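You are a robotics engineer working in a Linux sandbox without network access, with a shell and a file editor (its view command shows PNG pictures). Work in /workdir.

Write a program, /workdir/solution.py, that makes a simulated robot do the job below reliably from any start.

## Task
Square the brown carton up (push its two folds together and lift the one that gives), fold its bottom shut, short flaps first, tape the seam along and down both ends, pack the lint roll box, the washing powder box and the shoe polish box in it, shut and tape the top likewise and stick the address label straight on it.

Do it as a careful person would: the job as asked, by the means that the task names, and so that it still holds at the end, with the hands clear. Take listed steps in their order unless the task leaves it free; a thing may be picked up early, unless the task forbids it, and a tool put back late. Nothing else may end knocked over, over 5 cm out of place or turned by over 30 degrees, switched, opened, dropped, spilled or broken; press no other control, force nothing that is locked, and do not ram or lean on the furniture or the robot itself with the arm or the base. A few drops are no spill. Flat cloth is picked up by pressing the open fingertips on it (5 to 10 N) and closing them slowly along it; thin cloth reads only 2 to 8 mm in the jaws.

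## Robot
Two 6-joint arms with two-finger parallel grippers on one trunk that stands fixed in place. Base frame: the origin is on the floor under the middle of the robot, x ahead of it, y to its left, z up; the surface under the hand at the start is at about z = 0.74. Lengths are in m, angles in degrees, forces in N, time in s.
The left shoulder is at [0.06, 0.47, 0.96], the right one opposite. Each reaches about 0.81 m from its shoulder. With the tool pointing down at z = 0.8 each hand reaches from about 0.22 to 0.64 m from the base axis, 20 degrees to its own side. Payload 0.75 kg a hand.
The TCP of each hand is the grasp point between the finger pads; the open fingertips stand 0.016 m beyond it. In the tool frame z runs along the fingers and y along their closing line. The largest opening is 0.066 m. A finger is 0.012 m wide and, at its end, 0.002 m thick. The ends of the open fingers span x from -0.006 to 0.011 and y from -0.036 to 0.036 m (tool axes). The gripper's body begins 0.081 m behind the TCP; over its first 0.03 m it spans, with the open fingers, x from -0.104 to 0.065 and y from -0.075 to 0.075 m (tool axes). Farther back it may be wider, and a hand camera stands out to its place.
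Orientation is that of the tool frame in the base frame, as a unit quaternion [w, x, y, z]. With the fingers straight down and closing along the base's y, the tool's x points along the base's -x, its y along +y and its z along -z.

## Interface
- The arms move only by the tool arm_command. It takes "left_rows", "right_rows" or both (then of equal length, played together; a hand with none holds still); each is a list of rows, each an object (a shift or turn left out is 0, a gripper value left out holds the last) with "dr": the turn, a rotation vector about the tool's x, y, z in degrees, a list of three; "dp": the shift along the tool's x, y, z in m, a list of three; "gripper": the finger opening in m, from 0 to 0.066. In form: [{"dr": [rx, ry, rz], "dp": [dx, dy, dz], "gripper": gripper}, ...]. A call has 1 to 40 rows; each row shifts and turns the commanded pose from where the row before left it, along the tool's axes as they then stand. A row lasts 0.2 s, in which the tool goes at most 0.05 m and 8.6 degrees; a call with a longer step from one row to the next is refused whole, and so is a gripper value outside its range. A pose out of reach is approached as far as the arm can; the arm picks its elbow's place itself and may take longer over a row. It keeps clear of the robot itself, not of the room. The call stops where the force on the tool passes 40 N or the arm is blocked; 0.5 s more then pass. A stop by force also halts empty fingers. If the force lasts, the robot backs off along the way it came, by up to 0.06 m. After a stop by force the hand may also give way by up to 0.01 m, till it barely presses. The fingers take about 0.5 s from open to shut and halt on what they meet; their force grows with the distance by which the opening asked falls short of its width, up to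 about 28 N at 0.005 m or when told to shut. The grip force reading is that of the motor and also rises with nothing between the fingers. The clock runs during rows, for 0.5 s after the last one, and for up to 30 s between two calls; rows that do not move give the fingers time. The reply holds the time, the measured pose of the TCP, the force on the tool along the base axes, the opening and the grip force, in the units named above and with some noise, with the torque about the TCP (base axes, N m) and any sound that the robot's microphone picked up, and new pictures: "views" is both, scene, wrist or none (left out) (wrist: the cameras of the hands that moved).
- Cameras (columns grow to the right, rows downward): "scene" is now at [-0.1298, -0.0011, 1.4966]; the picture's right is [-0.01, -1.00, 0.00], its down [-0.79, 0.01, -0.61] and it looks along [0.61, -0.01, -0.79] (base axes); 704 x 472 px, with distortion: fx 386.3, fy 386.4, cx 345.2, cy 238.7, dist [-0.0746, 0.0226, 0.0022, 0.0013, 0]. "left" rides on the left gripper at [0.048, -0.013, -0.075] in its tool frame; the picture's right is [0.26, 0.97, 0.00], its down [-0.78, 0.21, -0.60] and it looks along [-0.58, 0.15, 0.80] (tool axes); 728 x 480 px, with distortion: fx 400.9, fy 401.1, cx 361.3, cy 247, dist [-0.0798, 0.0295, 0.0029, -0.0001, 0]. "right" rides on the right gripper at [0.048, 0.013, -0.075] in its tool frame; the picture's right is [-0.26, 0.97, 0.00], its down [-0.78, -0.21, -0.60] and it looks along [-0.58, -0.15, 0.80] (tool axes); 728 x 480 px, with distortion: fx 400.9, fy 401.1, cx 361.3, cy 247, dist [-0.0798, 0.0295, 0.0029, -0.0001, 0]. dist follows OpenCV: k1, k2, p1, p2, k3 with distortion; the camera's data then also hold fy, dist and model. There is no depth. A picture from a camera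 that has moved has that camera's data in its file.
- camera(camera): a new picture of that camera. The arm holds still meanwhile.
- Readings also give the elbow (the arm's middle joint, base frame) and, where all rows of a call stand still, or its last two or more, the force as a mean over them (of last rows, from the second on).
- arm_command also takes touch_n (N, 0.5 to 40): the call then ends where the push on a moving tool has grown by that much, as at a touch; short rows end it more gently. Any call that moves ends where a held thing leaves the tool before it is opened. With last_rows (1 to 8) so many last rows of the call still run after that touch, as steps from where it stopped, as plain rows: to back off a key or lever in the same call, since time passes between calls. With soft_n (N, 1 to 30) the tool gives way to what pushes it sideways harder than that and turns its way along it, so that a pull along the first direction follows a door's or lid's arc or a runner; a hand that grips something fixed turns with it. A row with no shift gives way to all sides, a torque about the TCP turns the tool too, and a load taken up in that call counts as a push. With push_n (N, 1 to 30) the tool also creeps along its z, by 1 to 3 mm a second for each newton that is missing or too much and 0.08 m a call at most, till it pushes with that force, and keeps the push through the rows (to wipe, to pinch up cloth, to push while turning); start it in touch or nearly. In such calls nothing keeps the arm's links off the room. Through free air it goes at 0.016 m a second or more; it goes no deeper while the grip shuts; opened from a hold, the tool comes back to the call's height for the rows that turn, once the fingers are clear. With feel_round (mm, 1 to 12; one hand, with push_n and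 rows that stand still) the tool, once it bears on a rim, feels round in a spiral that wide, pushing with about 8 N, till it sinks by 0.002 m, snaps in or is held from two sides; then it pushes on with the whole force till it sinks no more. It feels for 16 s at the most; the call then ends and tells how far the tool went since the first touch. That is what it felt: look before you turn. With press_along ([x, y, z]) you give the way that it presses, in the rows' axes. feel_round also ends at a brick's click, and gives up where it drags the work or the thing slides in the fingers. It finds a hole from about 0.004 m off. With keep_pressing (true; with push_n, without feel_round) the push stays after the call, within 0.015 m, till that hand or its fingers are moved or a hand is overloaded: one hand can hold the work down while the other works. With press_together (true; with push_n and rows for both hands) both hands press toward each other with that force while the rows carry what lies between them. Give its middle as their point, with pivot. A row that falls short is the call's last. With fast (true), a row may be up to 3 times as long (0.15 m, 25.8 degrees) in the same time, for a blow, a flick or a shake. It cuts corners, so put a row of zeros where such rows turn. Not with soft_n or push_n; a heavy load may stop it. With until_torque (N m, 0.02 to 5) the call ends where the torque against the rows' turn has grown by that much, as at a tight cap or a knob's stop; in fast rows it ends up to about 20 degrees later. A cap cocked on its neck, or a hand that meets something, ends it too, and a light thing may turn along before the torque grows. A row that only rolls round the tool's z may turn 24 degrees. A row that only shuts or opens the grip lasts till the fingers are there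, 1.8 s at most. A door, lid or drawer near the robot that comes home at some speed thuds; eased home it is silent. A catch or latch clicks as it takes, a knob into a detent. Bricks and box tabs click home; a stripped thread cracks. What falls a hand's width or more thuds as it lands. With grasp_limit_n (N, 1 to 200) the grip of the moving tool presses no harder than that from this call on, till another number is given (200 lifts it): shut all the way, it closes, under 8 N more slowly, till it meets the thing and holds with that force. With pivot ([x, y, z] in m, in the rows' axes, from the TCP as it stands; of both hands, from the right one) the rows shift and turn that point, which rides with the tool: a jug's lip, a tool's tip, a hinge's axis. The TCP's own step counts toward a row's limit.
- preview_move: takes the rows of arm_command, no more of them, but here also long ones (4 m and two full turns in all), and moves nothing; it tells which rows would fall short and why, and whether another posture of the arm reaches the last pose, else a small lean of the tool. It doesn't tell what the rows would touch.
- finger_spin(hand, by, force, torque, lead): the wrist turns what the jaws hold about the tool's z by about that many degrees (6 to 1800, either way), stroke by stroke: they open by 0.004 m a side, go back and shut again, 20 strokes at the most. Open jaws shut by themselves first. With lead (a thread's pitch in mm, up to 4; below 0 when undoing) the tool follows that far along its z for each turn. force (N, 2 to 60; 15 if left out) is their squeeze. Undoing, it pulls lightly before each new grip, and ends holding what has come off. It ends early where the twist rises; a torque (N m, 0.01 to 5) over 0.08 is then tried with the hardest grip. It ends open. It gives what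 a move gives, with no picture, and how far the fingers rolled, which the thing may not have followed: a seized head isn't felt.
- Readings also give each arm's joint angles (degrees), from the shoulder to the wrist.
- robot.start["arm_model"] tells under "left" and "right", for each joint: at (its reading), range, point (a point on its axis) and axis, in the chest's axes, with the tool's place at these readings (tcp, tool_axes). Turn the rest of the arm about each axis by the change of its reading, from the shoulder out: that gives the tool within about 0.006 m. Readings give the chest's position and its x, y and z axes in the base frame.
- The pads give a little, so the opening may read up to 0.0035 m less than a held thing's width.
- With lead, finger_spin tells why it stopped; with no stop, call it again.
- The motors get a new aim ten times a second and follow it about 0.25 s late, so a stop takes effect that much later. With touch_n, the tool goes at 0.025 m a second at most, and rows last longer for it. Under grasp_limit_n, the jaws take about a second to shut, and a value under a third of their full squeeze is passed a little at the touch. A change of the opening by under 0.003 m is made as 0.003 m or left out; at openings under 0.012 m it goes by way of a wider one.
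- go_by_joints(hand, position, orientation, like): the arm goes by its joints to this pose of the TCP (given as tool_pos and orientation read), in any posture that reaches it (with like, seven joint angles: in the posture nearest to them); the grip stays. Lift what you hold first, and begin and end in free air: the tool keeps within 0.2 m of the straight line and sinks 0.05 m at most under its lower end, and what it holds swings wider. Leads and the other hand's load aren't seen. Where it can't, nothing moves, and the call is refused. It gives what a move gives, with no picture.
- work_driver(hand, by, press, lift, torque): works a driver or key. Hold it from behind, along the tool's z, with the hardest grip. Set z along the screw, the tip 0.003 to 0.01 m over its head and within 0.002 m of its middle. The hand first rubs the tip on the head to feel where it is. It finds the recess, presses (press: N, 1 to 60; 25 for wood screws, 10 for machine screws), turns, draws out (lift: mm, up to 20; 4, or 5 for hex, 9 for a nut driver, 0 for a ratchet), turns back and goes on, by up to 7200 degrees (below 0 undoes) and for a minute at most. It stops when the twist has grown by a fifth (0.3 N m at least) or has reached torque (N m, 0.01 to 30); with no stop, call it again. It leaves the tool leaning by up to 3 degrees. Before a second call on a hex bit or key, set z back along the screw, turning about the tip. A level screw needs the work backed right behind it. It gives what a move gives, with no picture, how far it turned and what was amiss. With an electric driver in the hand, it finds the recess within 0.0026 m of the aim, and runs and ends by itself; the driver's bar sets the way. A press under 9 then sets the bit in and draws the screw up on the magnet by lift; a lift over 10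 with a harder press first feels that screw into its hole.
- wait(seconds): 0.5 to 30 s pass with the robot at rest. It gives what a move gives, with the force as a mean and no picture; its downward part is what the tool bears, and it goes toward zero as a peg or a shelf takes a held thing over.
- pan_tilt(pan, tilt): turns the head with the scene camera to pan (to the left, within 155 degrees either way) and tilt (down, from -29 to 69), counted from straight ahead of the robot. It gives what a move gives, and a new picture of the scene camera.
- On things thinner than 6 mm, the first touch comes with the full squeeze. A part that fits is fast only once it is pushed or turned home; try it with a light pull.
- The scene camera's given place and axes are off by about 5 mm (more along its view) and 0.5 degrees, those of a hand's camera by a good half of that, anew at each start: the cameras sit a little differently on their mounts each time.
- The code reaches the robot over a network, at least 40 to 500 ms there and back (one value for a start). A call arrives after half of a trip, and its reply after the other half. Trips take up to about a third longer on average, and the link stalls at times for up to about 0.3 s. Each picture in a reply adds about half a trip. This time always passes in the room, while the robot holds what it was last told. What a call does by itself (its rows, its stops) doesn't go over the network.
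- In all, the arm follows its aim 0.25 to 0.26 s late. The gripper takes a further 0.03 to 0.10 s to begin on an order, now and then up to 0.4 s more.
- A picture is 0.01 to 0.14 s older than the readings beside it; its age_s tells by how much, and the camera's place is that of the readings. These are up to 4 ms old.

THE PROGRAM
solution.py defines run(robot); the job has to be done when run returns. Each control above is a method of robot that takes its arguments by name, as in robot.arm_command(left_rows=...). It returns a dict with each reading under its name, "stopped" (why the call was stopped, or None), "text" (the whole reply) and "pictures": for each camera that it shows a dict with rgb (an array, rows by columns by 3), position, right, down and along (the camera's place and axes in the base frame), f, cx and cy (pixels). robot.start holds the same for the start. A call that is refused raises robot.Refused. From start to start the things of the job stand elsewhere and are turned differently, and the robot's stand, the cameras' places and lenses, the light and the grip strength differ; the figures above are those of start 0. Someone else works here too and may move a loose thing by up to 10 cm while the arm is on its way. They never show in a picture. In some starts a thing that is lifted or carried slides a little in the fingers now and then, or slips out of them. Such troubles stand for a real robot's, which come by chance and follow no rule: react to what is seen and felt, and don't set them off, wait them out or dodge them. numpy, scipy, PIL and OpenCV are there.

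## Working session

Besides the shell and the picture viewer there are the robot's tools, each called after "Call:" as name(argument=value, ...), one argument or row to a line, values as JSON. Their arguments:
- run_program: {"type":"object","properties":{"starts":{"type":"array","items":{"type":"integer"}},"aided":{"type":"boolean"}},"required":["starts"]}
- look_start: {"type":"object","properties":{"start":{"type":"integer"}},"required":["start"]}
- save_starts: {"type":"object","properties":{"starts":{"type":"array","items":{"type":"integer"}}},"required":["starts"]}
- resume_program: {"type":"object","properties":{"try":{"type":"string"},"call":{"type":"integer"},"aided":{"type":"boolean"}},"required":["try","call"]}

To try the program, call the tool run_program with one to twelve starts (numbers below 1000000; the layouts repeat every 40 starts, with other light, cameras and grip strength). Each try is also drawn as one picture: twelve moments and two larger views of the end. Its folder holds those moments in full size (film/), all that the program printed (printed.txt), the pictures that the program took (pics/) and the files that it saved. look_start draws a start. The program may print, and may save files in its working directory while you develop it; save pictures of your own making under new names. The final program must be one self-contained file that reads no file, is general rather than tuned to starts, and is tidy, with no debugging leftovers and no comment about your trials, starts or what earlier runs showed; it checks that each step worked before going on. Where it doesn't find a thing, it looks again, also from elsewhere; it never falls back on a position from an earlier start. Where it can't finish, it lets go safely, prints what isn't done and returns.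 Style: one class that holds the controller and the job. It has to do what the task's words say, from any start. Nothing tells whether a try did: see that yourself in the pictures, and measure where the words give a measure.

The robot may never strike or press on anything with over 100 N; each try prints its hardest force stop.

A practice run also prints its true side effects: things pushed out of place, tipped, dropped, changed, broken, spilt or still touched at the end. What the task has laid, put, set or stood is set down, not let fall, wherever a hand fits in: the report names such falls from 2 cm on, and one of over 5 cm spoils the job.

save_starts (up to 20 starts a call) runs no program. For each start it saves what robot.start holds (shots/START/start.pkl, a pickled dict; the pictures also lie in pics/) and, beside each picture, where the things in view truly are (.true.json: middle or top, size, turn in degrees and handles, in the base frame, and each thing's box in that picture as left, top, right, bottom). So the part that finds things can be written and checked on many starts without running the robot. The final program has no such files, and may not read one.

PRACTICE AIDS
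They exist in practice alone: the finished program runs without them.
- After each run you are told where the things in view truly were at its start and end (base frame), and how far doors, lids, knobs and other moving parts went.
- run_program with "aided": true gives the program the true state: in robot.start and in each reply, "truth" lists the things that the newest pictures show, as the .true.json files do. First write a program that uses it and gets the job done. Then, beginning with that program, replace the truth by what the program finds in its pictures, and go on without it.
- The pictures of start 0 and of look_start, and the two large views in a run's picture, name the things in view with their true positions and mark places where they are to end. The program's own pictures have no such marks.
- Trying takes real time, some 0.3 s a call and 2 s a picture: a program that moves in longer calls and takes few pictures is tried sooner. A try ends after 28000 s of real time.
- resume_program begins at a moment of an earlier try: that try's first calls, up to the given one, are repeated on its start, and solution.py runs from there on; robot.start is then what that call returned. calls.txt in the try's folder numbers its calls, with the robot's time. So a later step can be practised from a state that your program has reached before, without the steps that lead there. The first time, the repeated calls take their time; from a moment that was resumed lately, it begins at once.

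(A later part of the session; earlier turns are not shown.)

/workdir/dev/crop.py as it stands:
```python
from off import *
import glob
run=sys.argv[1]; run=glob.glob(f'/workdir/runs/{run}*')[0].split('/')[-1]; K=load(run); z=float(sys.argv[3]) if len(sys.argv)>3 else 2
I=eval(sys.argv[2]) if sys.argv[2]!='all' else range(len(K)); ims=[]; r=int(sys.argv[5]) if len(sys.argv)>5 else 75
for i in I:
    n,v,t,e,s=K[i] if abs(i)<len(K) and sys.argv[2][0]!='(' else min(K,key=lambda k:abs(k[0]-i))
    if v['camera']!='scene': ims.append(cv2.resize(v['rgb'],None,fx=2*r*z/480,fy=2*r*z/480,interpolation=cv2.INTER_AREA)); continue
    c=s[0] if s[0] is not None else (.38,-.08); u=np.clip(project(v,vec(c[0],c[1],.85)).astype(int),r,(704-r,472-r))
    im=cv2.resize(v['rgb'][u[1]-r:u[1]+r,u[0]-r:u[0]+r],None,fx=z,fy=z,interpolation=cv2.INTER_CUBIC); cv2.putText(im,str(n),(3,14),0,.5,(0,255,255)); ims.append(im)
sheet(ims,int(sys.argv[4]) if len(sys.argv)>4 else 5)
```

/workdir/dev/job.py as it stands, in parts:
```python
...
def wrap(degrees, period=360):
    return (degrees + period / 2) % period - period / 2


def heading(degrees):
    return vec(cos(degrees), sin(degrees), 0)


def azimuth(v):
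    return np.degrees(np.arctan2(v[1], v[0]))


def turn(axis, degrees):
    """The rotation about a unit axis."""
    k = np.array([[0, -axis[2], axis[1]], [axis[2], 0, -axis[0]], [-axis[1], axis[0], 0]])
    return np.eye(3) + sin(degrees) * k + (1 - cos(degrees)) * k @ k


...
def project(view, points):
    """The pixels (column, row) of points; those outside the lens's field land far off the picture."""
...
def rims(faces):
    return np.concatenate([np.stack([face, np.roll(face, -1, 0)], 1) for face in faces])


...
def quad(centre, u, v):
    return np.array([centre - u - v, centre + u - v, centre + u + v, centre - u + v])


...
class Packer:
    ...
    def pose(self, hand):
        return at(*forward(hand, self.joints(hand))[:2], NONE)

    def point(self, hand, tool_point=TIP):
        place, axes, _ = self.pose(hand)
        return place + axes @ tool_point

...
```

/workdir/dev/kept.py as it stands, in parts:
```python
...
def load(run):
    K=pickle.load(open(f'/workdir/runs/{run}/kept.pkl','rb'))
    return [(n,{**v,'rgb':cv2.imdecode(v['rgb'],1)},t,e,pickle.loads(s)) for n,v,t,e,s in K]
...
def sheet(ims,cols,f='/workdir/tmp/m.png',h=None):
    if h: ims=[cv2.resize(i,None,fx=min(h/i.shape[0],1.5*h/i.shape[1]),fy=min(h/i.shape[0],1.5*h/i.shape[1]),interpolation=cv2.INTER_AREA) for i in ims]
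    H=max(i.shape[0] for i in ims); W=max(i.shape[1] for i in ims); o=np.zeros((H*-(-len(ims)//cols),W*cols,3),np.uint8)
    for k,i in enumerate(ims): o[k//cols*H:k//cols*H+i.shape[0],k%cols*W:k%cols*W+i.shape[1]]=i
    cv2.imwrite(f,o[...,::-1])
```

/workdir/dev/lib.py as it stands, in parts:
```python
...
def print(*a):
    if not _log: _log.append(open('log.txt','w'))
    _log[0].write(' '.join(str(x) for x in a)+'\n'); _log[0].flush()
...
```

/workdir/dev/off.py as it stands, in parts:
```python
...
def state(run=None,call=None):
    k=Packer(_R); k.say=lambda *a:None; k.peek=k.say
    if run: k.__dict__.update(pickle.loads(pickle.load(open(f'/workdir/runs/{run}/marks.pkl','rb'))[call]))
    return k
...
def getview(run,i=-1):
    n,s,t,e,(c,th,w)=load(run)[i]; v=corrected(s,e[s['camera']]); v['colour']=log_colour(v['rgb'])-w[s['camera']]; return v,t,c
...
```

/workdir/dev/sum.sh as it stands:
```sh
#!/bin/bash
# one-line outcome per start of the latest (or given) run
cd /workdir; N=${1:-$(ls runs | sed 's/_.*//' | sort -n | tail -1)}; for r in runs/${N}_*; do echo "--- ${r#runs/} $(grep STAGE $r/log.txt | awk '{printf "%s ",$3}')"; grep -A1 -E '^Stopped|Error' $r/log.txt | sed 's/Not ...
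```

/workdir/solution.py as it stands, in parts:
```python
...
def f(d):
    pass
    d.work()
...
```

Call:
run_program(
  starts=[0,7,24,36],
  aided=true,
)

```text
start 0: the program ran to its end; ended at 1542 s after 855 calls; force stops 0; side effects: none; picture: runs/132_start0/film.png
truly, at the start (base frame, m): brown carton middle [0.405, 0.005, 0.742], turned -90.0 degrees; lint roll box middle [0.595, 0.079, 0.763], turned 138.0 degrees; brown carton inside top [0.36, 0.005, 0.818], turned -90.0 degrees; washing powder box middle [0.629, -0.098, 0.76], turned 10.0 degrees; shoe polish box middle [0.6, -0.205, 0.758], turned -177.0 degrees; address label middle [0.55, 0.22, 0.815], turned -90.0 degrees; brown carton back bottom flap middle [0.316, -0.145, 0.751], turned to 0.0 degrees (shut 90.0, open 0.0); brown carton back wall middle [0.405, -0.145, 0.751], turned to 178.0 degrees (shut 90.0, open 0.0); brown carton left bottom flap middle [0.32, 0.04, 0.748], turned to 0.0 degrees (shut 90.0, open 0.0); brown carton front bottom flap middle [0.316, 0.005, 0.742], turned to 0.0 degrees (shut 90.0, open 0.0); brown carton back top flap middle [0.494, -0.145, 0.751], turned to 0.0 degrees (shut 90.0, open 0.0); brown carton left wall middle [0.405, 0.04, 0.748], turned to 2.0 degrees (shut 90.0, open 0.0); brown carton left top flap middle [0.49, 0.04, 0.748], turned to 0.0 degrees (shut 90.0, open 0.0); brown carton front top flap middle [0.494, 0.005, 0.742], turned to 0.0 degrees (shut 90.0, open 0.0); label feeder middle [0.576, 0.22, 0.777], turned -90.0 degrees; red tape gun middle [0.444, -0.403, 0.769], turned 5.0 degrees
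truly, at the end (base frame, m): brown carton middle [0.448, -0.091, 0.792], turned -44.0 degrees; address label middle [0.416, -0.127, 0.845], turned -131.0 degrees; red tape gun middle [0.427, -0.422, 0.769], turned -1.0 degrees; twin castor middle [0.555, 0.482, 0.784], turned -90.0 degrees; twin castor middle [0.555, 0.558, 0.784], turned -90.0 degrees; twin castor middle [0.635, 0.482, 0.784], turned -90.0 degrees; twin castor middle [0.635, 0.558, 0.784], turned -90.0 degrees; castor block middle [0.595, 0.53, 0.753], turned -90.0 degrees; brown carton back top flap middle [0.368, -0.174, 0.843], turned to 90.2 degrees (shut 90.0, open 0.0); brown carton back wall middle [0.342, -0.201, 0.792], turned to 90.5 degrees (shut 90.0, open 0.0)
truly, parts that move: brown carton back bottom flap turns from 90 (shut) to 0 (open) degrees: 0 at the start, -8.7 to 90.3 on the way, 90 at the end; brown carton back wall turns from 90 (shut) to 0 (open) degrees: 178 at the start, 45 to 178 on the way, 90.5 at the end; brown carton left bottom flap turns from 90 (shut) to 0 (open) degrees: 0 at the start, -14.5 to 101.8 on the way, 89.7 at the end; brown carton front bottom flap turns from 90 (shut) to 0 (open) degrees: 0 at the start, 0 to 91 on the way, 90 at the end; brown carton back top flap turns from 90 (shut) to 0 (open) degrees: 0 at the start, -1.2 to 90.9 on the way, 90.2 at the end; brown carton left wall turns from 90 (shut) to 0 (open) degrees: 2 at the start, 2 to 135 on the way, 89.5 at the end; brown carton left top flap turns from 90 (shut) to 0 (open) degrees: 0 at the start, -13.5 to 110.1 on the way, 90 at the end; brown carton front top flap turns from 90 (shut) to 0 (open) degrees: 0 at the start, -85.7 to 90.3 on the way, 90.3 at the end

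start 7: the program ran to its end; ended at 961 s after 444 calls; force stops 0; side effects: none; picture: runs/132_start7/film.png
truly, at the start (base frame, m): lint roll box middle [0.578, -0.03, 0.763], turned -51.0 degrees; brown carton inside top [0.31, -0.045, 0.818], turned -90.0 degrees; washing powder box middle [0.578, -0.162, 0.76], turned -83.0 degrees; shoe polish box middle [0.558, -0.306, 0.758], turned 154.0 degrees; address label middle [0.5, 0.17, 0.815], turned -90.0 degrees; brown carton back wall middle [0.355, -0.195, 0.751], turned to 178.0 degrees (shut 90.0, open 0.0); brown carton back bottom flap middle [0.266, -0.195, 0.751], turned to 0.0 degrees (shut 90.0, open 0.0); brown carton back top flap middle [0.444, -0.195, 0.751], turned to 0.0 degrees (shut 90.0, open 0.0); twin castor middle [0.505, 0.508, 0.784], turned -90.0 degrees; twin castor middle [0.585, 0.508, 0.784], turned -90.0 degrees; twin castor middle [0.505, 0.432, 0.784], turned -90.0 degrees; red tape gun middle [0.394, -0.453, 0.769], turned 5.0 degrees; brown carton front bottom flap middle [0.266, -0.045, 0.742], turned to 0.0 degrees (shut 90.0, open 0.0); brown carton front top flap middle [0.444, -0.045, 0.742], turned to 0.0 degrees (shut 90.0, open 0.0); brown carton left wall middle [0.355, -0.01, 0.748], turned to 2.0 degrees (shut 90.0, open 0.0); brown carton left bottom flap middle [0.27, -0.01, 0.748], turned to 0.0 degrees (shut 90.0, open 0.0)
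truly, at the end (base frame, m): brown carton middle [0.436, -0.068, 0.866], turned 30.0 degrees; lint roll box middle [0.587, -0.022, 0.763], turned -56.0 degrees; washing powder box middle [0.599, -0.181, 0.76], turned -30.0 degrees; shoe polish box middle [0.558, -0.306, 0.758], turned 154.0 degrees; address label middle [0.5, 0.17, 0.815], turned -90.0 degrees; red tape gun middle [0.361, -0.437, 0.769], turned -85.0 degrees; twin castor middle [0.505, 0.508, 0.784], turned -90.0 degrees; twin castor middle [0.505, 0.432, 0.784], turned -90.0 degrees; twin castor middle [0.585, 0.508, 0.784], turned -90.0 degrees; twin castor middle [0.585, 0.432, 0.784], turned -90.0 degrees; castor block middle [0.545, 0.48, 0.753], turned -90.0 degrees
truly, parts that move: brown carton back wall turns from 90 (shut) to 0 (open) degrees: 178 at the start, 45 to 178 on the way, 92.6 at the end; brown carton back bottom flap turns from 90 (shut) to 0 (open) degrees: 0 at the start, -8.1 to 90.4 on the way, 51.7 at the end; brown carton back top flap turns from 90 (shut) to 0 (open) degrees: 0 at the start, -1.3 to 8.3 on the way, 1.1 at the end; brown carton front bottom flap turns from 90 (shut) to 0 (open) degrees: 0 at the start, -19.5 to 91 on the way, -19.5 at the end; brown carton front top flap turns from 90 (shut) to 0 (open) degrees: 0 at the start, -4.9 to 2.8 on the way, 0.8 at the end; brown carton left wall turns from 90 (shut) to 0 (open) degrees: 2 at the start, 2 to 135 on the way, 87.3 at the end; brown carton left bottom flap turns from 90 (shut) to 0 (open) degrees: 0 at the start, -11.7 to 102.4 on the way, 85.1 at the end; brown carton left top flap turns from 90 (shut) to 0 (open) degrees: 0 at the start, 0 to 0.3 on the way, 0.3 at the end

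start 24: the program ran to its end; ended at 1869 s after 888 calls; force stops 0; side effects: none; picture: runs/132_start24/film.png
truly, at the start (base frame, m): brown carton middle [0.355, 0.055, 0.742], turned -90.0 degrees; lint roll box middle [0.595, 0.089, 0.763], turned -40.0 degrees; brown carton inside top [0.31, 0.055, 0.818], turned -90.0 degrees; washing powder box middle [0.565, -0.069, 0.76], turned -126.0 degrees; shoe polish box middle [0.599, -0.184, 0.758], turned -40.0 degrees; address label middle [0.5, 0.27, 0.815], turned -90.0 degrees; brown carton back wall middle [0.355, -0.095, 0.751], turned to 178.0 degrees (shut 90.0, open 0.0); brown carton back bottom flap middle [0.266, -0.095, 0.751], turned to 0.0 degrees (shut 90.0, open 0.0); brown carton back top flap middle [0.444, -0.095, 0.751], turned to 0.0 degrees (shut 90.0, open 0.0); label feeder middle [0.526, 0.27, 0.777], turned -90.0 degrees; brown carton left wall middle [0.355, 0.09, 0.748], turned to 2.0 degrees (shut 90.0, open 0.0); brown carton left top flap middle [0.44, 0.09, 0.748], turned to 0.0 degrees (shut 90.0, open 0.0); brown carton left bottom flap middle [0.27, 0.09, 0.748], turned to 0.0 degrees (shut 90.0, open 0.0); brown carton front bottom flap middle [0.266, 0.055, 0.742], turned to 0.0 degrees (shut 90.0, open 0.0); brown carton front top flap middle [0.444, 0.055, 0.742], turned to 0.0 degrees (shut 90.0, open 0.0); red tape gun middle [0.394, -0.353, 0.769], turned 5.0 degrees
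truly, at the end (base frame, m): brown carton middle [0.437, -0.058, 0.792], turned -41.0 degrees; address label middle [0.406, -0.092, 0.845], turned -125.0 degrees; twin castor middle [0.505, 0.533, 0.784], turned -90.0 degrees; twin castor middle [0.505, 0.609, 0.784], turned -90.0 degrees; red tape gun middle [0.377, -0.359, 0.769], turned 3.0 degrees; twin castor middle [0.585, 0.533, 0.784], turned -90.0 degrees; twin castor middle [0.585, 0.609, 0.784], turned -90.0 degrees; castor block middle [0.545, 0.58, 0.753], turned -90.0 degrees; label feeder middle [0.526, 0.27, 0.777], turned -90.0 degrees
truly, parts that move: brown carton back wall turns from 90 (shut) to 0 (open) degrees: 178 at the start, 45 to 178 on the way, 91 at the end; brown carton back bottom flap turns from 90 (shut) to 0 (open) degrees: 0 at the start, -8.6 to 90.3 on the way, 90 at the end; brown carton back top flap turns from 90 (shut) to 0 (open) degrees: 0 at the start, -1.3 to 90.7 on the way, 90.2 at the end; brown carton left wall turns from 90 (shut) to 0 (open) degrees: 2 at the start, 2 to 135 on the way, 89 at the end; brown carton left top flap turns from 90 (shut) to 0 (open) degrees: 0 at the start, -14.2 to 104.5 on the way, 90 at the end; brown carton left bottom flap turns from 90 (shut) to 0 (open) degrees: 0 at the start, -14.6 to 102.9 on the way, 89.7 at the end; brown carton front bottom flap turns from 90 (shut) to 0 (open) degrees: 0 at the start, -1.1 to 91 on the way, 90 at the end; brown carton front top flap turns from 90 (shut) to 0 (open) degrees: 0 at the start, -86 to 90.3 on the way, 90.3 at the end

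start 36: the program ran to its end; ended at 473 s after 276 calls; force stops 0; side effects: none; picture: runs/132_start36/film.png
truly, at the start (base frame, m): brown carton middle [0.405, 0.055, 0.742], turned -90.0 degrees; lint roll box middle [0.446, 0.255, 0.763], turned -129.0 degrees; brown carton inside top [0.36, 0.055, 0.818], turned -90.0 degrees; washing powder box middle [0.642, -0.079, 0.76], turned 123.0 degrees; shoe polish box middle [0.609, -0.174, 0.758], turned -75.0 degrees; address label middle [0.55, 0.27, 0.815], turned -90.0 degrees; brown carton left bottom flap middle [0.32, 0.09, 0.748], turned to 0.0 degrees (shut 90.0, open 0.0); brown carton left wall middle [0.405, 0.09, 0.748], turned to 2.0 degrees (shut 90.0, open 0.0); brown carton front bottom flap middle [0.316, 0.055, 0.742], turned to 0.0 degrees (shut 90.0, open 0.0); brown carton left top flap middle [0.49, 0.09, 0.748], turned to 0.0 degrees (shut 90.0, open 0.0); label feeder middle [0.576, 0.27, 0.777], turned -90.0 degrees; brown carton front top flap middle [0.494, 0.055, 0.742], turned to 0.0 degrees (shut 90.0, open 0.0); brown carton back bottom flap middle [0.316, -0.095, 0.751], turned to 0.0 degrees (shut 90.0, open 0.0); brown carton back wall middle [0.405, -0.095, 0.751], turned to 178.0 degrees (shut 90.0, open 0.0); twin castor middle [0.555, 0.533, 0.784], turned -90.0 degrees; brown carton back top flap middle [0.494, -0.095, 0.751], turned to 0.0 degrees (shut 90.0, open 0.0)
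truly, at the end (base frame, m): brown carton middle [0.342, -0.163, 0.866], turned -39.0 degrees; lint roll box middle [0.446, 0.255, 0.763], turned -129.0 degrees; brown carton inside top [0.389, -0.103, 0.911], turned -39.0 degrees; washing powder box middle [0.642, -0.079, 0.76], turned 123.0 degrees; address label middle [0.55, 0.27, 0.815], turned -90.0 degrees; brown carton right bottom flap middle [0.45, -0.15, 0.914], turned to 89.1 degrees (shut 90.0, open 0.0); brown carton back bottom flap middle [0.423, -0.071, 0.94], turned to 52.9 degrees (shut 90.0, open 0.0); brown carton front bottom flap middle [0.361, -0.14, 0.94], turned to 52.7 degrees (shut 90.0, open 0.0); brown carton right wall middle [0.479, -0.175, 0.866], turned to 87.7 degrees (shut 90.0, open 0.0); twin castor middle [0.555, 0.533, 0.784], turned -90.0 degrees; brown carton back wall middle [0.442, -0.047, 0.866], turned to 92.3 degrees (shut 90.0, open 0.0); twin castor middle [0.555, 0.609, 0.784], turned -90.0 degrees; brown carton left bottom flap middle [0.333, -0.06, 0.914], turned to 88.7 degrees (shut 90.0, open 0.0); brown carton right top flap middle [0.479, -0.175, 0.782], turned to 0.0 degrees (shut 90.0, open 0.0); twin castor middle [0.635, 0.533, 0.784], turned -90.0 degrees; castor block middle [0.595, 0.58, 0.753], turned -90.0 degrees
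truly, parts that move: brown carton left bottom flap turns from 90 (shut) to 0 (open) degrees: 0 at the start, -13.2 to 99.5 on the way, 88.7 at the end; brown carton left wall turns from 90 (shut) to 0 (open) degrees: 2 at the start, 2 to 135 on the way, 87.7 at the end; brown carton front bottom flap turns from 90 (shut) to 0 (open) degrees: 0 at the start, -0.8 to 90.5 on the way, 52.7 at the end; brown carton left top flap turns from 90 (shut) to 0 (open) degrees: 0 at the start, 0 to 0 on the way, -0 at the end; brown carton front top flap turns from 90 (shut) to 0 (open) degrees: 0 at the start, -2.2 to 7 on the way, 1.4 at the end; brown carton back bottom flap turns from 90 (shut) to 0 (open) degrees: 0 at the start, -8.8 to 89.7 on the way, 52.9 at the end; brown carton back wall turns from 90 (shut) to 0 (open) degrees: 178 at the start, 45 to 178 on the way, 92.3 at the end; brown carton back top flap turns from 90 (shut) to 0 (open) degrees: 0 at the start, -0.2 to 10 on the way, 1.7 at the end
```

```bash
cd /workdir; dev/sum.sh
```

```text
--- 132_start0 86 113 126 236 320 432 591 716 799 854 
tape [1. 1. 1. 1.]
tape [1. 1. 1. 1.]
--- 132_start24 86 113 126 235 317 460 631 749 832 
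Stopped: the label sits askew. 
stick_label < work
tape [1. 1. 1. 1.]
tape [1. 1. 1. 1.]
== mark 888 FAILED t=1866
--- 132_start36 86 115 128 246 
Stopped: the tape gun is not in the hand. 
aim_gun < tape < work
== mark 271 FAILED t=462
--- 132_start7 86 139 151 257 
Stopped: the right arm can't reach its work. 
approach < taped < tape < work
tape [0.3 0.2 0.1 1. ]
#408 stopped in row 40 (right hand): the arm was blocked (hand on something outside); the commanded pose is now the meas
== mark 443 FAILED t=955
```

```bash
cd /workdir; cat > dev/l.sh <<'S'
#!/bin/bash
# l.sh RUN from to : compact log between call numbers
cd /workdir; r=$(ls -d runs/$1* | head -1); awk -v a=${2:-0} -v b=${3:-9999} '/^#[0-9]+/{n=substr($1,2)+0} /^== mark/{n=$3+0} n>=a&&n<=b' $r/log.txt | cut -c1-${4:-230} | grep -v '^stayed\|^(' | sed -E 's/ [lrfK]B=(89|9[0-4])//g; s/ lw=(89|90|91)//; s/  */ /g; s/np.float64//g; s/([0-9]\.[0-9]{3})[0-9]+/\1/g; s/([0-9]{2})\.[0-9]+/\1/g; s/\b0\./\./g; s/, / /g; s/\[ /[/g; s/ t(None|\.0|90)//g; s/carton:/C/; s/ .792\]/]/; s/ r \[.*heard/ heard/; s/roller s,t,z//; s/ q\[[^]]*\]//; s/( rip)+/ rip/; s/( 90\.){4}//; s/( \.){4}//' | awk '{k=$0; sub(/^#[0-9]+ /,"",k); if(k!=p)print; p=k}'
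S
dev/l.sh 132_start36 246; dev/l.sh 132_start7 257 345
```

```text
== mark 246 STAGE4 t=415
refine gun [.45 -.355 4.972] [.002 -.002 .402] .431
pinch .022
#259 r [.402 -.356 .843] e[35 10 210] F[2 1 0] w0.000 stopped in row 7 (right hand): the held thing left the tool; the commanded pose is now the measured one
gun [43 .668 -.218 -.03 -. ] .064
#270 T gun sw -33 play -38 grip [.215 -.07 -.428]  [-.244 .01 -.157] lean -38 C [.386 -.101] -38 90 w0.0 e [1 0 -9]
Stopped: the tape gun is not in the hand. Not done: tape the bottom turn it over pack the boxes fold the top tape the top stick the label on
aim_gun < tape < work
#271 T KB=85 KT=2 box:[.446 .255 .763] y-129 t0 box:[.609 -.174 .758] y-75 t0 box:[.642 -.079 .76] y123 t0 C[.339 -.161 .866] y-38 fB=87 fT=2 gun:[.448 -.344 .769] y-6 t0 label:[.55 .27,
== mark 271 FAILED t=462
== mark 257 STAGE4 t=532
refine gun [.395 -.45 5.619] [-.001 -.003 .798] .420
pinch .022
gun [47 1.007 -.291 -.018 -.003] .322
#279 T gun sw 47 play .0 grip [-.014 -.007 -.005]  [-.17 -.055 .036] lean -2 C [.394 -.154] -44 90 w0.021 e [-1 -1 -1]
== mark 279 ready t=588
#280 T C[.341 -.209 .866] y-44 fT=2 rB=99
#282 T gun sw 47 play -.0 grip [-.011 -.006 -.006]  [-.167 -.003 .034] lean 14 C [.394 -.154] -44 90 w0.021 e [0 0 -1]
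gun [48 1.636 1.719 -.017 -.002] .450
#284 T gun sw 47 play -.0 grip [-.011 -.006 -.006]  [-.167 -.003 .034] lean 14 C [.394 -.154] -44 90 w0.021 e [0 0 -1]
#286 T gun sw 46 play .5 grip [-.011 -.007 -.006]  [-.167 -.007 -.05 ] lean 17 C [.394 -.154] -44 90 w0.021 e [-1 0 -1]
#288 T gun sw 45 play -8.4 grip [-.012 -.007 -.006]  [-.127 -.01 -.017] lean 17 C [.393 -.154] -44 90 w0.023 e [2 -6 1]
#289 heard: rip
#290 T gun sw 43 play -10 grip [-.016 -.007 -.008]  [-.126 -.02 -.021] lean 16 C [.393 -.154] -44 90 w0.025 e [4 -9 0]
#292 T gun sw 43 play -10 grip [-.016 -.007 -.008]  [-.126 -.02 -.014] lean 16 C [.393 -.154] -44 90 w0.025 e [4 -9 1]
#294 T gun sw 40 play -8.3 grip [-.017 -.006 -.008]  [-.126 -.029 -.002] lean 15 C [.393 -.154] -44 90 w0.024 e [5 -9 3]
lead .019 .003
#296 T gun sw 40 play -5.3 grip [-.019 -.006 -.009]  [-.127 -.023 -.015] lean 9 C [.393 -.154] -44 90 w0.023 e [-2 4 10]
lead -.014 -.014
#298 T gun sw 39 play -9.5 grip [-.021 -.007 -.01 ]  [-.128 -.011 -.028] lean 1 C [.393 -.15 ] -42 90 w0.024 e [-13 19 15]
== mark 298 half t=622
gun [44 -6.809 6.726 -.026 -.006] .341
#300 T gun sw 39 play -9.5 grip [-.021 -.007 -.01 ]  [-.128 -.011 -.028] lean 1 C [.393 -.15 ] -42 90 w0.024 e [-13 19 15]
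#307 heard: rip snap
#309 T gun sw 40 play -6.6 grip [-.028 -.003 -.008]  [.026 -.021 .011] lean -46 C [.338 -.101] -39 90 w0.023 e [1 0 3]
== mark 309 edge t=650
lead .002 -.004
#311 T gun sw 40 play -6.5 grip [-.028 -.003 -.008]  [.033 -.021 .011] lean -48 C [.338 -.101] -39 90 w0.023 e [-2 2 2]
lead -.002 -.001
#313 T gun sw 39 play -6.1 grip [-.027 -.004 -.008]  [.042 -.024 .011] lean -48 C [.338 -.101] -39 90 w0.023 e [-2 1 2]
lead -.002 -.001
#315 T gun sw 39 play -6.3 grip [-.028 -.004 -.008]  [.049 -.026 .012] lean -48 C [.338 -.101] -39 90 w0.023 e [-2 2 2]
lead -.002 -.001
#317 T gun sw 40 play -6.7 grip [-.028 -.003 -.007]  [.058 -.024 .011] lean -48 C [.338 -.101] -39 90 w0.023 e [-1 1 1]
lead -.000 -.001
#319 T gun sw 39 play -6.7 grip [-.028 -.003 -.008]  [.065 -.026 .012] lean -48 C [.338 -.101] -39 90 w0.023 e [-1 1 2]
lead -.001 -.001
#321 T gun sw 39 play -8.4 grip [-.029 .001 -.009]  [.068 -.031 .01 ] lean -70 C [.338 -.101] -39 90 w0.023 e [0 1 -15]
#323 T gun sw 39 play -5.9 grip [-.029 -. -.009]  [.008 -.025 .011] lean -73 C [.338 -.101] -39 90 w0.022 e [-18 4 -1]
#325 T gun sw 39 play -7.1 grip [-.028 .001 -.009]  [.002 -.028 .01 ] lean -77 C [.338 -.101] -39 90 w0.023 e [-19 4 -13]
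#327 T gun sw 41 play -14 grip [-.027 -.007 -.009]  [.026 -.027 .011] lean -50 C [.338 -.101] -39 90 w0.029 e [-11 3 -20]
#334 T KB=53 C[.289 -.161 .866] y-40 fB=42 gun:[.387 -.453 .774] y6 t2 lB=88 lw=87 rB=99
carton [.349 -.111 145 11 ] .165 .165
#343 T KB=53 C[.289 -.161 .866] y-40 fB=42 lB=88 lw=87 rB=99
tape [.3 .2 .1 1. ]
```

```bash
cd /workdir; for r in 130_start24 130_start36 132_start0 132_start24; do echo "-- $r"; dev/l.sh $r | awk '/ready/{f=1;c=0} /half/{f=0} f{c++; if(c>5)print}' | sed -E 's/ T gun//; s/ C \[.*w0/ w/'; done
```

```text
-- 130_start24
#273 sw 55 play .6 grip [-.014 -.001 -.005]  [-.161 -.006 -.046] lean 19 w.021 e [0 0 -2]
#275 heard: rip
#276 sw 55 play -7.3 grip [-.015 -. -.005]  [-.127 -.002 -.019] lean 18 w.023 e [-1 0 5]
#278 sw 55 play -7.8 grip [-.015 . -.005]  [-.129 -.003 -.012] lean 17 w.023 e [0 -2 5]
#280 sw 54 play -1.8 grip [-.016 -.001 -.005]  [-.092 -.008 .018] lean 25 w.021 e [5 -13 3]
lead .025 .005
#281 heard: rip
#282 sw 54 play 1.2 grip [-.016 -.002 -.006]  [-.084 -.005 .011] lean 20 w.021 e [0 0 4]
lead -.000 -.004
#283 heard: rip
#284 sw 54 play 1.6 grip [-.015 -.002 -.005]  [-.034 -. .011] lean 20 w.021 e [-2 2 6]
-- 130_start36
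#277 sw 54 play .6 grip [-.012 .002 -. ]  [-.161 -.006 -.046] lean 18 w.021 e [0 -1 -2]
#279 heard: rip
#280 sw 54 play -7.1 grip [-.014 .003 . ]  [-.127 -.004 -.019] lean 17 w.023 e [0 -1 4]
#282 sw 53 play -6.7 grip [-.013 .004 -. ]  [-.126 -.005 -.011] lean 18 w.023 e [0 -3 6]
#284 sw 53 play -6.6 grip [-.014 .004 -. ]  [-.119 -.008 .005] lean 18 w.022 e [2 -7 3]
lead .015 .002
#285 heard: rip
#286 sw 53 play -2.5 grip [-.014 .003 -. ]  [-.118 -.005 .006] lean 13 w.021 e [-6 9 0]
lead -.020 -.004
#288 sw 52 play -2.8 grip [-.014 .003 -.001]  [-.14 -.009 .011] lean 14 w.021 e [0 1 1]
#289 heard: rip
#290 sw 52 play .5 grip [-.014 .002 -. ]  [-.078 -.008 .011] lean 19 w.021 e [-1 0 5]
lead .001 -.003
#291 heard: rip
#292 sw 53 play 1.4 grip [-.014 .002 . ]  [-.034 -.005 .012] lean 19 w.021 e [-1 2 4]
-- 132_start0
#267 sw 47 play -.0 grip [-.012 -.006 -.004]  [-.164 -.005 -.047] lean 19 w.021 e [-1 1 -2]
#269 heard: rip
#270 sw 47 play -7.1 grip [-.013 -.006 -.005]  [-.125 -.006 -.016] lean 19 w.023 e [1 -2 3]
#272 sw 47 play -7.3 grip [-.012 -.006 -.004]  [-.126 -.003 -.01 ] lean 19 w.023 e [2 -3 5]
#274 sw 47 play -6.9 grip [-.013 -.006 -.005]  [-.117 -.011 .007] lean 20 w.023 e [3 -10 3]
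lead .019 .003
#275 heard: rip
#276 sw 46 play 1.0 grip [-.014 -.007 -.005]  [-.084 -.007 .011] lean 21 w.021 e [0 0 6]
lead .002 -.004
#277 heard: rip
#278 sw 46 play 1.9 grip [-.013 -.007 -.005]  [-.033 -.004 .012] lean 21 w.021 e [-1 2 6]
#747 sw 55 play -.0 grip [-.011 -.006 -.003]  [-.164 -.003 -.049] lean 19 w.021 e [-1 -1 -1]
#748 heard: rip
#749 sw 54 play -7.7 grip [-.011 -.005 -.004]  [-.125 -.003 -.015] lean 19 w.023 e [1 -3 2]
#751 sw 54 play -8.1 grip [-.013 -.005 -.003]  [-.126 -.001 -.011] lean 18 w.023 e [2 -4 3]
#753 sw 54 play -1.5 grip [-.013 -.005 -.003]  [-.095 -.008 .018] lean 26 w.022 e [4 -10 2]
lead .022 .006
#754 heard: rip
#755 sw 54 play 1.3 grip [-.013 -.007 -.004]  [-.084 . .011] lean 21 w.021 e [0 1 5]
lead .001 -.003
#756 heard: rip
#757 sw 54 play 1.1 grip [-.012 -.006 -.003]  [-.035 .003 .01 ] lean 20 w.021 e [0 1 5]
-- 132_start24
#266 sw 52 play .7 grip [-.011 -.002 -.008]  [-.162 -.005 -.046] lean 19 w.021 e [0 0 -2]
#268 heard: rip
#269 sw 52 play -7.0 grip [-.012 -. -.008]  [-.127 -.004 -.019] lean 18 w.023 e [-1 -1 5]
#271 sw 51 play -6.8 grip [-.012 -. -.008]  [-.126 -.004 -.011] lean 18 w.023 e [0 -1 6]
#273 sw 51 play -1.2 grip [-.013 -.001 -.008]  [-.092 -.008 .019] lean 25 w.021 e [6 -13 2]
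lead .024 .005
#274 heard: rip
#275 sw 51 play 1.0 grip [-.013 -.002 -.009]  [-.084 -.003 .011] lean 20 w.021 e [0 0 5]
lead .001 -.004
#276 heard: rip
#277 sw 51 play 1.3 grip [-.012 -.001 -.008]  [-.036 . .011] lean 19 w.021 e [-1 2 5]
#781 sw 55 play .6 grip [-.009 -.001 -.007]  [-.161 -.003 -.045] lean 19 w.021 e [-1 0 -2]
#783 heard: rip
#784 sw 55 play -7.4 grip [-.01 . -.007]  [-.126 .001 -.018] lean 18 w.023 e [0 -1 4]
#786 sw 55 play -7.6 grip [-.01 -. -.007]  [-.127 .002 -.01 ] lean 18 w.023 e [2 -1 5]
#788 sw 55 play -1.9 grip [-.011 -. -.007]  [-.092 -.002 .018] lean 25 w.022 e [6 -13 3]
lead .025 .004
#789 heard: rip
#790 sw 55 play -.4 grip [-.01 -. -.008]  [-.087 .003 .01 ] lean 19 w.021 e [1 0 5]
lead .001 -.004
#791 heard: rip
#792 sw 55 play .9 grip [-.011 -.001 -.007]  [-.032 .005 .011] lean 20 w.021 e [0 2 6]
```

```bash
cd /workdir; dev/l.sh 132_start0 799 | grep -i 'label' | sed -E 's/ [KflrT]+[TB]=[0-9]+//g'; dev/l.sh 132_start24 832 | grep -i 'label' | sed -E 's/ [KflrT]+[TB]=[0-9]+//g'; grep -A1 stayed runs/132_start24/log.txt | tail -2 | cut -c1-100; cd dev; python crop.py 132_start24 '(849,866,888)' 3 3 70
```

```text
refine label [.551 .22 .591] [.002 -.001 -.043] .649
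label slip [-.002 .003 -3.461 7.555] .685
#815 T C[.45 -.092] y-44 label:[.422 -.131 .897] y-134 t28
label [.418 -.126 319] [.414 -.126 .846] 316
#831 T C[.449 -.09] y-44 label:[.416 -.126 .846] y-131 t0
label [.417 -.126 319] [.414 -.126 .846] 316
#842 T C[.448 -.091] y-44 label:[.416 -.127 .845] y-131 t0
label [.417 -.126 319] [.414 -.126 .846] 316
#854 T C[.448 -.091] y-44 label:[.416 -.127 .845] y-131 t0
refine label [.499 .273 1.157] [-.002 -.002 1.003] .713
label slip [.005 .001 -5.758 7.253] .659
#848 T C[.438 -.059] y-41 label:[.415 -.104 .895] y-131 t28
label [.411 -.089 324] [.408 -.094 .846] 319
#865 T C[.437 -.058] y-41 label:[.406 -.092 .846] y-125 t0
label [.41 -.089 324] [.408 -.094 .846] 319
#876 T C[.437 -.058] y-41 label:[.406 -.092 .845] y-125 t0
label [.41 -.089 324] [.408 -.094 .846] 319
#887 T C[.437 -.058] y-41 label:[.406 -.092 .845] y-125 t0
Stopped: the label sits askew. Not done: stick the label on
stick_label < work
#888 T box:[.337 -.046 .771] y-41 t0 box:[.374 -.074 .765] y-42 t0 box:[.406 -.113 .765] y-42 t4 C[.437 -.058] y-41 gun:[.377 -.359 .769] y3 t0 label:[.4
stayed [  0.392  -0.114 139.488   0.223  90.     90.     90.     90.   ] 0.29344528490654903
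#845 T KB=90 KT=90 carton:[0.438, -0.059, 0.792] y-41 t90 fB=90 fT=90 lB=90 lT=90 lw=89 rB=90 rT=97
```

View /workdir/tmp/m.png

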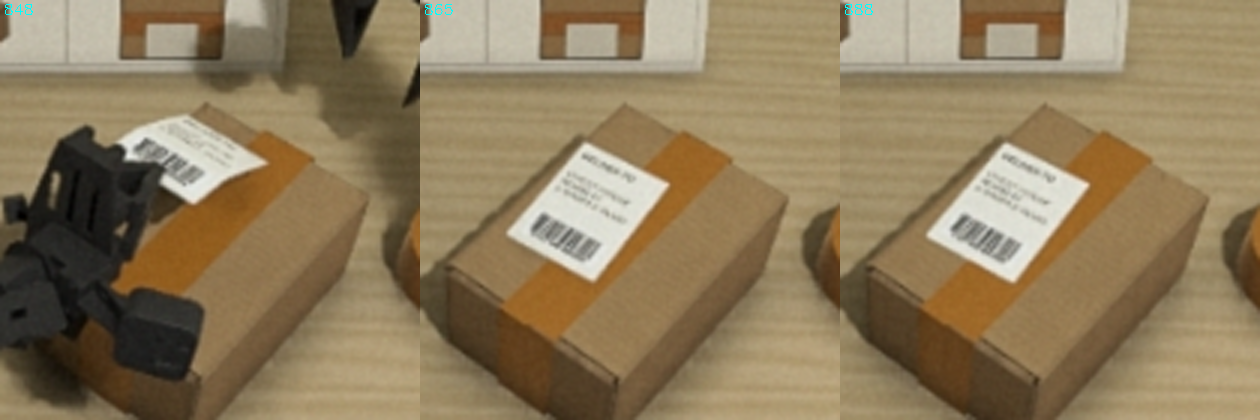

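```bash
cd /workdir; sed -n 1,125p src/b_see.py
```

```text
def log_colour(rgb):
    """Log ratios of red to green and green to blue, and the log brightness."""
    level = np.log(cv2.GaussianBlur(rgb.astype(np.float32), (0, 0), 0.6) + 6)
    return np.stack([level[..., 0] - level[..., 1], level[..., 1] - level[..., 2], level.mean(-1)], -1)


def sample(image, pixels):
    flat = np.asarray(pixels, np.float32).reshape(len(pixels), -1, 2)
    values = cv2.remap(image, flat[..., 0], flat[..., 1], cv2.INTER_LINEAR, borderMode=cv2.BORDER_REPLICATE)
    return values.reshape(pixels.shape[:-1] + image.shape[2:])


def in_sight(view, points, faces=()):
    """Which points lie in the picture with neither an arm nor one of the faces before them."""
    pixels, rays = project(view, points), points - view["place"]
    seen = (pixels > 3).all(1) & (pixels < np.array(view["rgb"].shape[1::-1]) - 4).all(1)
    length = np.linalg.norm(rays, axis=1)
    rays = rays / length[:, None]
    spheres = np.concatenate(view["arms"])
    spheres = spheres[np.linalg.norm(spheres[:, :3] - view["place"], axis=1) > spheres[:, 3] + 0.012]
    centres = spheres[:, :3] - view["place"]
    along = rays @ centres.T
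    seen &= ~(((centres**2).sum(1) - along**2 < spheres[:, 3]**2) & (along > 0) & (along < length[:, None])).any(1)
    for face in [PLATFORM, *faces]:
        normal = np.cross(face[1] - face[0], face[2] - face[1])
        reach = ((face[0] - view["place"]) @ normal) / (rays @ normal + 1e-15)
        hits = view["place"] + rays * reach[:, None]
        inward = np.cross(normal, np.roll(face, -1, 0) - face)
        seen &= ~((hits @ inward.T > (inward * face).sum(1)).all(1) & (reach > 0) & (reach < length - 0.004))
    return seen


def wood_colour(views):
    """The table's colour in one camera's pictures, against which all other colours are judged."""
    points = np.random.default_rng(0).random((3000, 3)) * (0.45, 0.9, 0) + (0.24, -0.5, TABLE)
    colours = np.concatenate([sample(log_colour(v["rgb"]), project(v, points))[in_sight(v, points)] for v in views])
    return np.median(colours[colours[:, 2] > np.percentile(colours[:, 2], 55)], 0)


def likeness(view, colour):
    """How much each pixel has a colour, from 0 to 1."""
    a, b, light = np.moveaxis(view["colour"], -1, 0)
    ramps = {"card": lambda: ((a + b + 0.19 * light - 0.04) / 0.06, (0.35 - a + b) / 0.1, (0.6 - a - b) / 0.1),
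             "green": lambda: ((-a - 0.14) / 0.12, (b + 0.2) / 0.1),
             "blue": lambda: ((-a - b - 0.5) / 0.15, (-b - 0.25) / 0.1),
             "red": lambda: ((a - 0.2) / 0.15, (a - b - 0.25) / 0.15),
             "orange": lambda: ((b - 0.2) / 0.12, (a - 0.1) / 0.1),
             "gun": lambda: ((a - 0.17) / 0.1, (a + b - 0.3) / 0.15),
             "white": lambda: ((-a - b - 0.12) / 0.1, (light + 0.6) / 0.25, (a + 0.3) / 0.1, (b + 0.42) / 0.1),
             "dark": lambda: ((-light - 0.5) / 0.25, (-a - b - 0.15) / 0.12)}[colour]()
    return np.clip(np.min(ramps, 0), 0, 1).astype(np.float32)


def outline(view, faces):
    mask = np.zeros(view["rgb"].shape[:2], np.uint8)
    for face in faces:
        ring = np.linspace(face, np.roll(face, -1, 0), 3, endpoint=False, axis=1).reshape(-1, 3)
        cv2.fillPoly(mask, [np.round(project(view, ring) * 16).astype(np.int32)], 1, shift=4)
    return mask.astype(np.float32)


def coverage(view, faces, colour):
    """The share of a thing's outside that shows its colour, as far as that is in sight."""
    faces = np.array(faces)
    centres, normals = faces.mean(1), np.cross(faces[:, 1] - faces[:, 0], faces[:, 2] - faces[:, 1])
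    facing = ((centres - centres.mean(0)) * normals).sum(1) * ((view["place"] - centres) * normals).sum(1) > 0
    points = np.concatenate([(k * faces + (1 - k) * centres[:, None])[facing].reshape(-1, 3) for k in (0.3, 0.8)])
    seen = in_sight(view, points)
    shades = {"colour": sample(view["colour"], project(view, points))}
    return likeness(shades, colour)[seen].sum() / max(seen.sum(), 0.4 * len(seen))


def rims(faces):
    return np.concatenate([np.stack([face, np.roll(face, -1, 0)], 1) for face in faces])


def fit(views, model, guess, spread, colour, screens=(), scales=(1, 0.5, 0.2, 0.08)):
    """The parameters at which a model's edges lie best on those in the pictures, and how well they do (0 to 1).

    The model gives the faces and the edges of the thing; screens are faces that may hide it."""
    guess, spread, random = np.array(guess, float), np.array(spread, float), np.random.default_rng(0)
    best, maps, quality = guess, [likeness(view, colour) for view in views], 0.0
    counts = np.ceil(np.linalg.norm(np.diff(model(guess)[1], axis=1)[:, 0], axis=1) / 0.008).astype(int)
    edge = np.repeat(np.arange(len(counts)), counts)
    share = np.concatenate([(np.arange(n) + 0.5) / n for n in counts])[:, None]

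    def points(edges):
        return edges[edge, 0] * (1 - share) + edges[edge, 1] * share

    for scale in scales:
        faces, edges = model(best)
        here, moved = points(edges), [points(model(best + 0.01 * s)[1]) for s in np.diag(spread)]
        profiles, slopes, offsets = [], [], np.arange(-40, 40.1, 0.5)
        for view, like in zip(views, maps):
            pixels = project(view, here)
            tangent = project(view, here + 0.01 * (edges[edge, 1] - edges[edge, 0])) - pixels
            tangent /= np.linalg.norm(tangent, axis=1, keepdims=True) + 1e-9
            seen = in_sight(view, here, list(faces) + list(screens))
            if not seen.any():
                continue
            pixels, tangent = pixels[seen], tangent[seen]
            normal = tangent[:, ::-1] * (1, -1)
            line = pixels[:, None] + offsets[:, None] * normal[:, None]
            shade = sum(sample(view["colour"], line + k * tangent[:, None]) for k in (-1.2, 0, 1.2)) * vec(0.6, 0.6, 0.33)
            jump = np.linalg.norm(np.roll(shade, -2, 1) - np.roll(shade, 2, 1), axis=2)
            mask, has = outline(view, faces), sample(like, line)
            side = sample(mask, pixels + 3 * normal) - sample(mask, pixels - 3 * normal)
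            border = sum(np.roll(has, -k, 1) - np.roll(has, k, 1) for k in (1, 2, 4, 6)) / 4
            profiles.append(0.6 * jump / (jump + 0.15) + 0.6 * side[:, None] * border)
            slopes.append(np.stack([((project(view, m[seen]) - pixels) * normal).sum(1) * 100 for m in moved], 1))
        if not profiles:
            return best, 0.0
        profiles, slopes = np.concatenate(profiles).astype(np.float32), np.concatenate(slopes)
        profiles -= np.median(profiles[:, 50:-50], axis=1, keepdims=True)
        profiles[:, :8] = profiles[:, -8:] = 0
        blur = np.clip(0.25 * scale * np.median(np.linalg.norm(slopes, axis=1)), 0.4, 4)
        smooth = cv2.GaussianBlur(profiles, (0, 1), 2 * blur)

        def scores(changes):
            where = np.clip(80 + 2 * changes @ slopes.T, 0, 159.9)
            low, rows = where.astype(int), np.arange(len(slopes))
            value = smooth[rows, low] + (smooth[rows, low + 1] - smooth[rows, low]) * (where - low)
            return value.mean(1) - 0.001 * (((best - guess) / spread + changes)**2).sum(1)
```

```bash
cd /workdir/dev; cat > lab.py <<'P'
from off import *
import glob
def hl(tip,yaw):
    def model(p):
        along, across = heading(yaw + p[2]), heading(yaw + p[2] + 90)
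        start, faces = tip + turn(Z, yaw) @ vec(p[0], p[1], p[5]) - 0.017 * (along - 0.2 * Z), []
        for share in (0.15, 0.75, 1, 1.05):
            half = (along * cos(p[4] + share * p[3]) - Z * sin(p[4] + share * p[3])) * LABEL[0] / 8
            faces.append(quad(start + half, half, (across*cos(p[6])+Z*sin(p[6])) * LABEL[1] / 2))
            start = start + 2 * half
        edges = rims(faces)
        middles = edges.mean(1)
        return faces, edges[(np.linalg.norm(middles[:, None] - middles, axis=2) < 1e-6).sum(1) == 1]
    return model
ims=[]
for r in sorted(glob.glob('/workdir/runs/1[3-9][0-9]_*')):
    L=[l for l in open(r+'/log.txt') if ' over ' in l and 'mark' in l]
    if not L: continue
    n=int(L[0].split()[2]); r=r.split('/')[-1]; d=state(r,n); K=load(r); i=[k[0] for k in K].index(n+1); v,t,c=getview(r,i)
    tip,yaw=d.point('left'),azimuth(d.pose('left')[1][:,2]); T=t['address label']
    print(r,'true',round(wrap(T['yaw']+90-yaw),1),T['centre'],T['tilt'],'roll',np.degrees(np.arcsin(d.pose('left')[1][2,0])).round(1))
    for sp in ((.008,.012,12,5,.01,1e-5,.01),(.008,.012,12,10,8,.004,.01),(.008,.012,12,10,8,.004,3)):
        m=hl(tip,yaw); p,q=fit([v],m,(0,0,0,15,12,0,0),sp,'white'); p,q=fit([v],m,p,sp,'white',scales=(.3,.15,.08)); print(p,round(q,3))
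        u=project(v,tip+.04*heading(yaw)).astype(int); im=cv2.resize(v['rgb'][u[1]-45:u[1]+45,u[0]-45:u[0]+45],None,fx=4,fy=4,interpolation=cv2.INTER_CUBIC)
        for e in m(p)[1]: a,b=((project(v,e)-u+45.5)*4).astype(int); cv2.line(im,tuple(a),tuple(b),(255,0,0),1)
        ims.append(im)
sheet(ims[-6:],3)
P
python lab.py
```

```text
131_start0 true -0.0 [0.424, -0.134, 0.894] 28 roll 0.1
[-0.0045  0.0033  0.7619 14.6423 12.     -0.      0.0002] 0.708
[  0.0011   0.0014 -10.2172  11.5295   0.5468  -0.0009   0.    ] 0.527
[ 0.0018  0.0016 -9.9203 13.9684  0.1193 -0.0014  0.4604] 0.551
132_start0 true -0.2 [0.422, -0.131, 0.897] 28 roll -0.2
[-0.0036  0.0029 -0.5227 11.8599 11.9999  0.      0.0001] 0.737
[ 0.0017  0.0016 -9.8889 11.7029  1.7051 -0.0013  0.0001] 0.552
[ 0.0028  0.0035 -6.6673 12.2253  4.3849 -0.003   2.3854] 0.637
132_start24 true -0.7 [0.415, -0.104, 0.895] 28 roll 0.2
[ 0.0041  0.0009 -4.7293  8.5987 11.9998  0.     -0.0001] 0.674
[ 0.0034 -0.0009 -8.1331  1.434  10.0287  0.0027  0.    ] 0.573
[ 0.0039 -0.0008 -7.7854 -0.0909  9.7209  0.0018  0.29  ] 0.587
```

View /workdir/tmp/m.png

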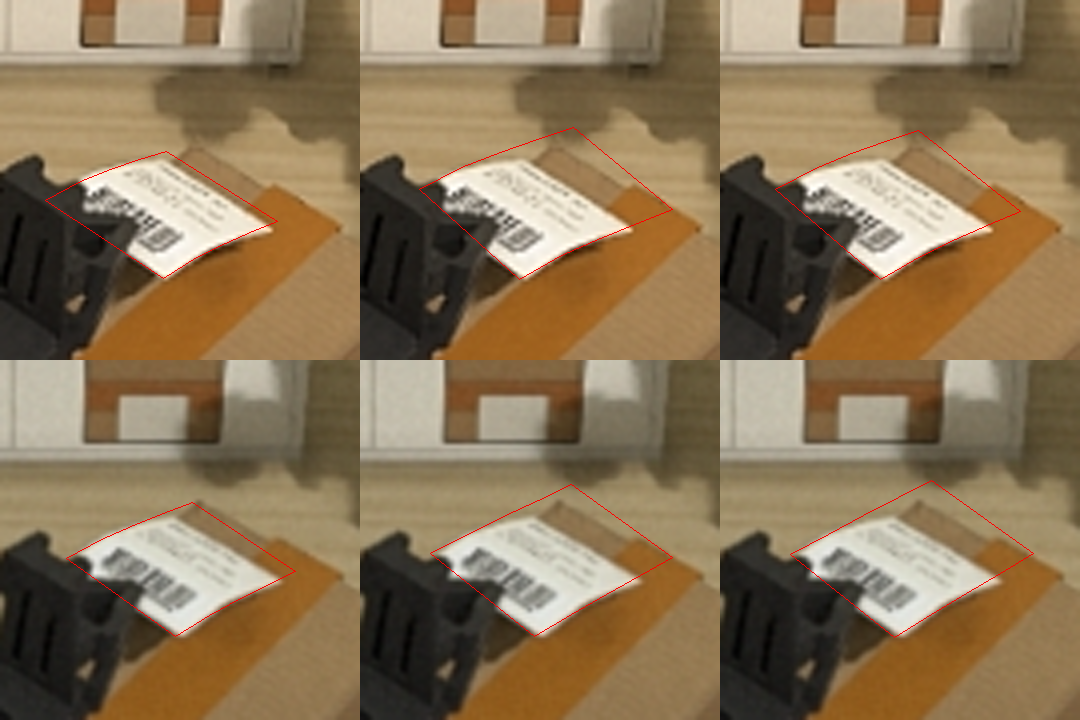

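```bash
cd /workdir/dev; python - <<'P'
s=open('lab.py').read()
s=s.replace("for share in (0.15, 0.75, 1, 1.05):","for share in (0.15, 0.75, 1, 1.05):").replace("* LABEL[0] / 8","* (LABEL[0]+p[7]) / 8")
s=s.replace("((.008,.012,12,5,.01,1e-5,.01),(.008,.012,12,10,8,.004,.01),(.008,.012,12,10,8,.004,3))","((.004,.004,4,4,.01,1e-5,.01,1e-5),(.004,.004,4,4,.01,1e-5,.01,.004),(.004,.004,4,4,4,.002,.01,1e-5))")
s=s.replace("p,q=fit([v],m,(0,0,0,15,12,0,0),sp,'white');","p,q=max((fit([v],m,(0,0,y,dr,12,0,0,0),sp,'white') for dr in (15,25,35) for y in (-6,0,6)),key=lambda f:f[1]);")
open('lab.py','w').write(s)
P
python lab.py
```

```text
131_start0 true -0.0 [0.424, -0.134, 0.894] 28 roll 0.1
[-0.0047  0.0031  1.9154 18.0014 12.      0.      0.0003 -0.    ] 0.744
[-0.0047  0.0032  1.8754 18.0414 12.      0.      0.0003  0.0001] 0.744
[-0.0036  0.0021 -1.5794 28.167   3.1943  0.0005  0.0003 -0.    ] 0.76
132_start0 true -0.2 [0.422, -0.131, 0.897] 28 roll -0.2
[-0.0031  0.0037 -1.2028 12.6718 12.     -0.      0.0004 -0.    ] 0.737
[-0.0028  0.0035 -1.9142 10.421  11.9998  0.      0.0003  0.0008] 0.747
[-0.0048  0.0024  2.0672 30.0161  5.9937 -0.0001  0.0003  0.    ] 0.697
132_start24 true -0.7 [0.415, -0.104, 0.895] 28 roll 0.2
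[ 0.0031  0.0011 -2.414  10.1636 11.9999  0.      0.0002  0.    ] 0.692
[ 0.003   0.0011 -2.574   9.6836 11.9999 -0.      0.0002  0.0006] 0.692
[ 0.0026 -0.0004 -3.3442 20.5935  4.8311  0.0007  0.0003  0.    ] 0.708
```

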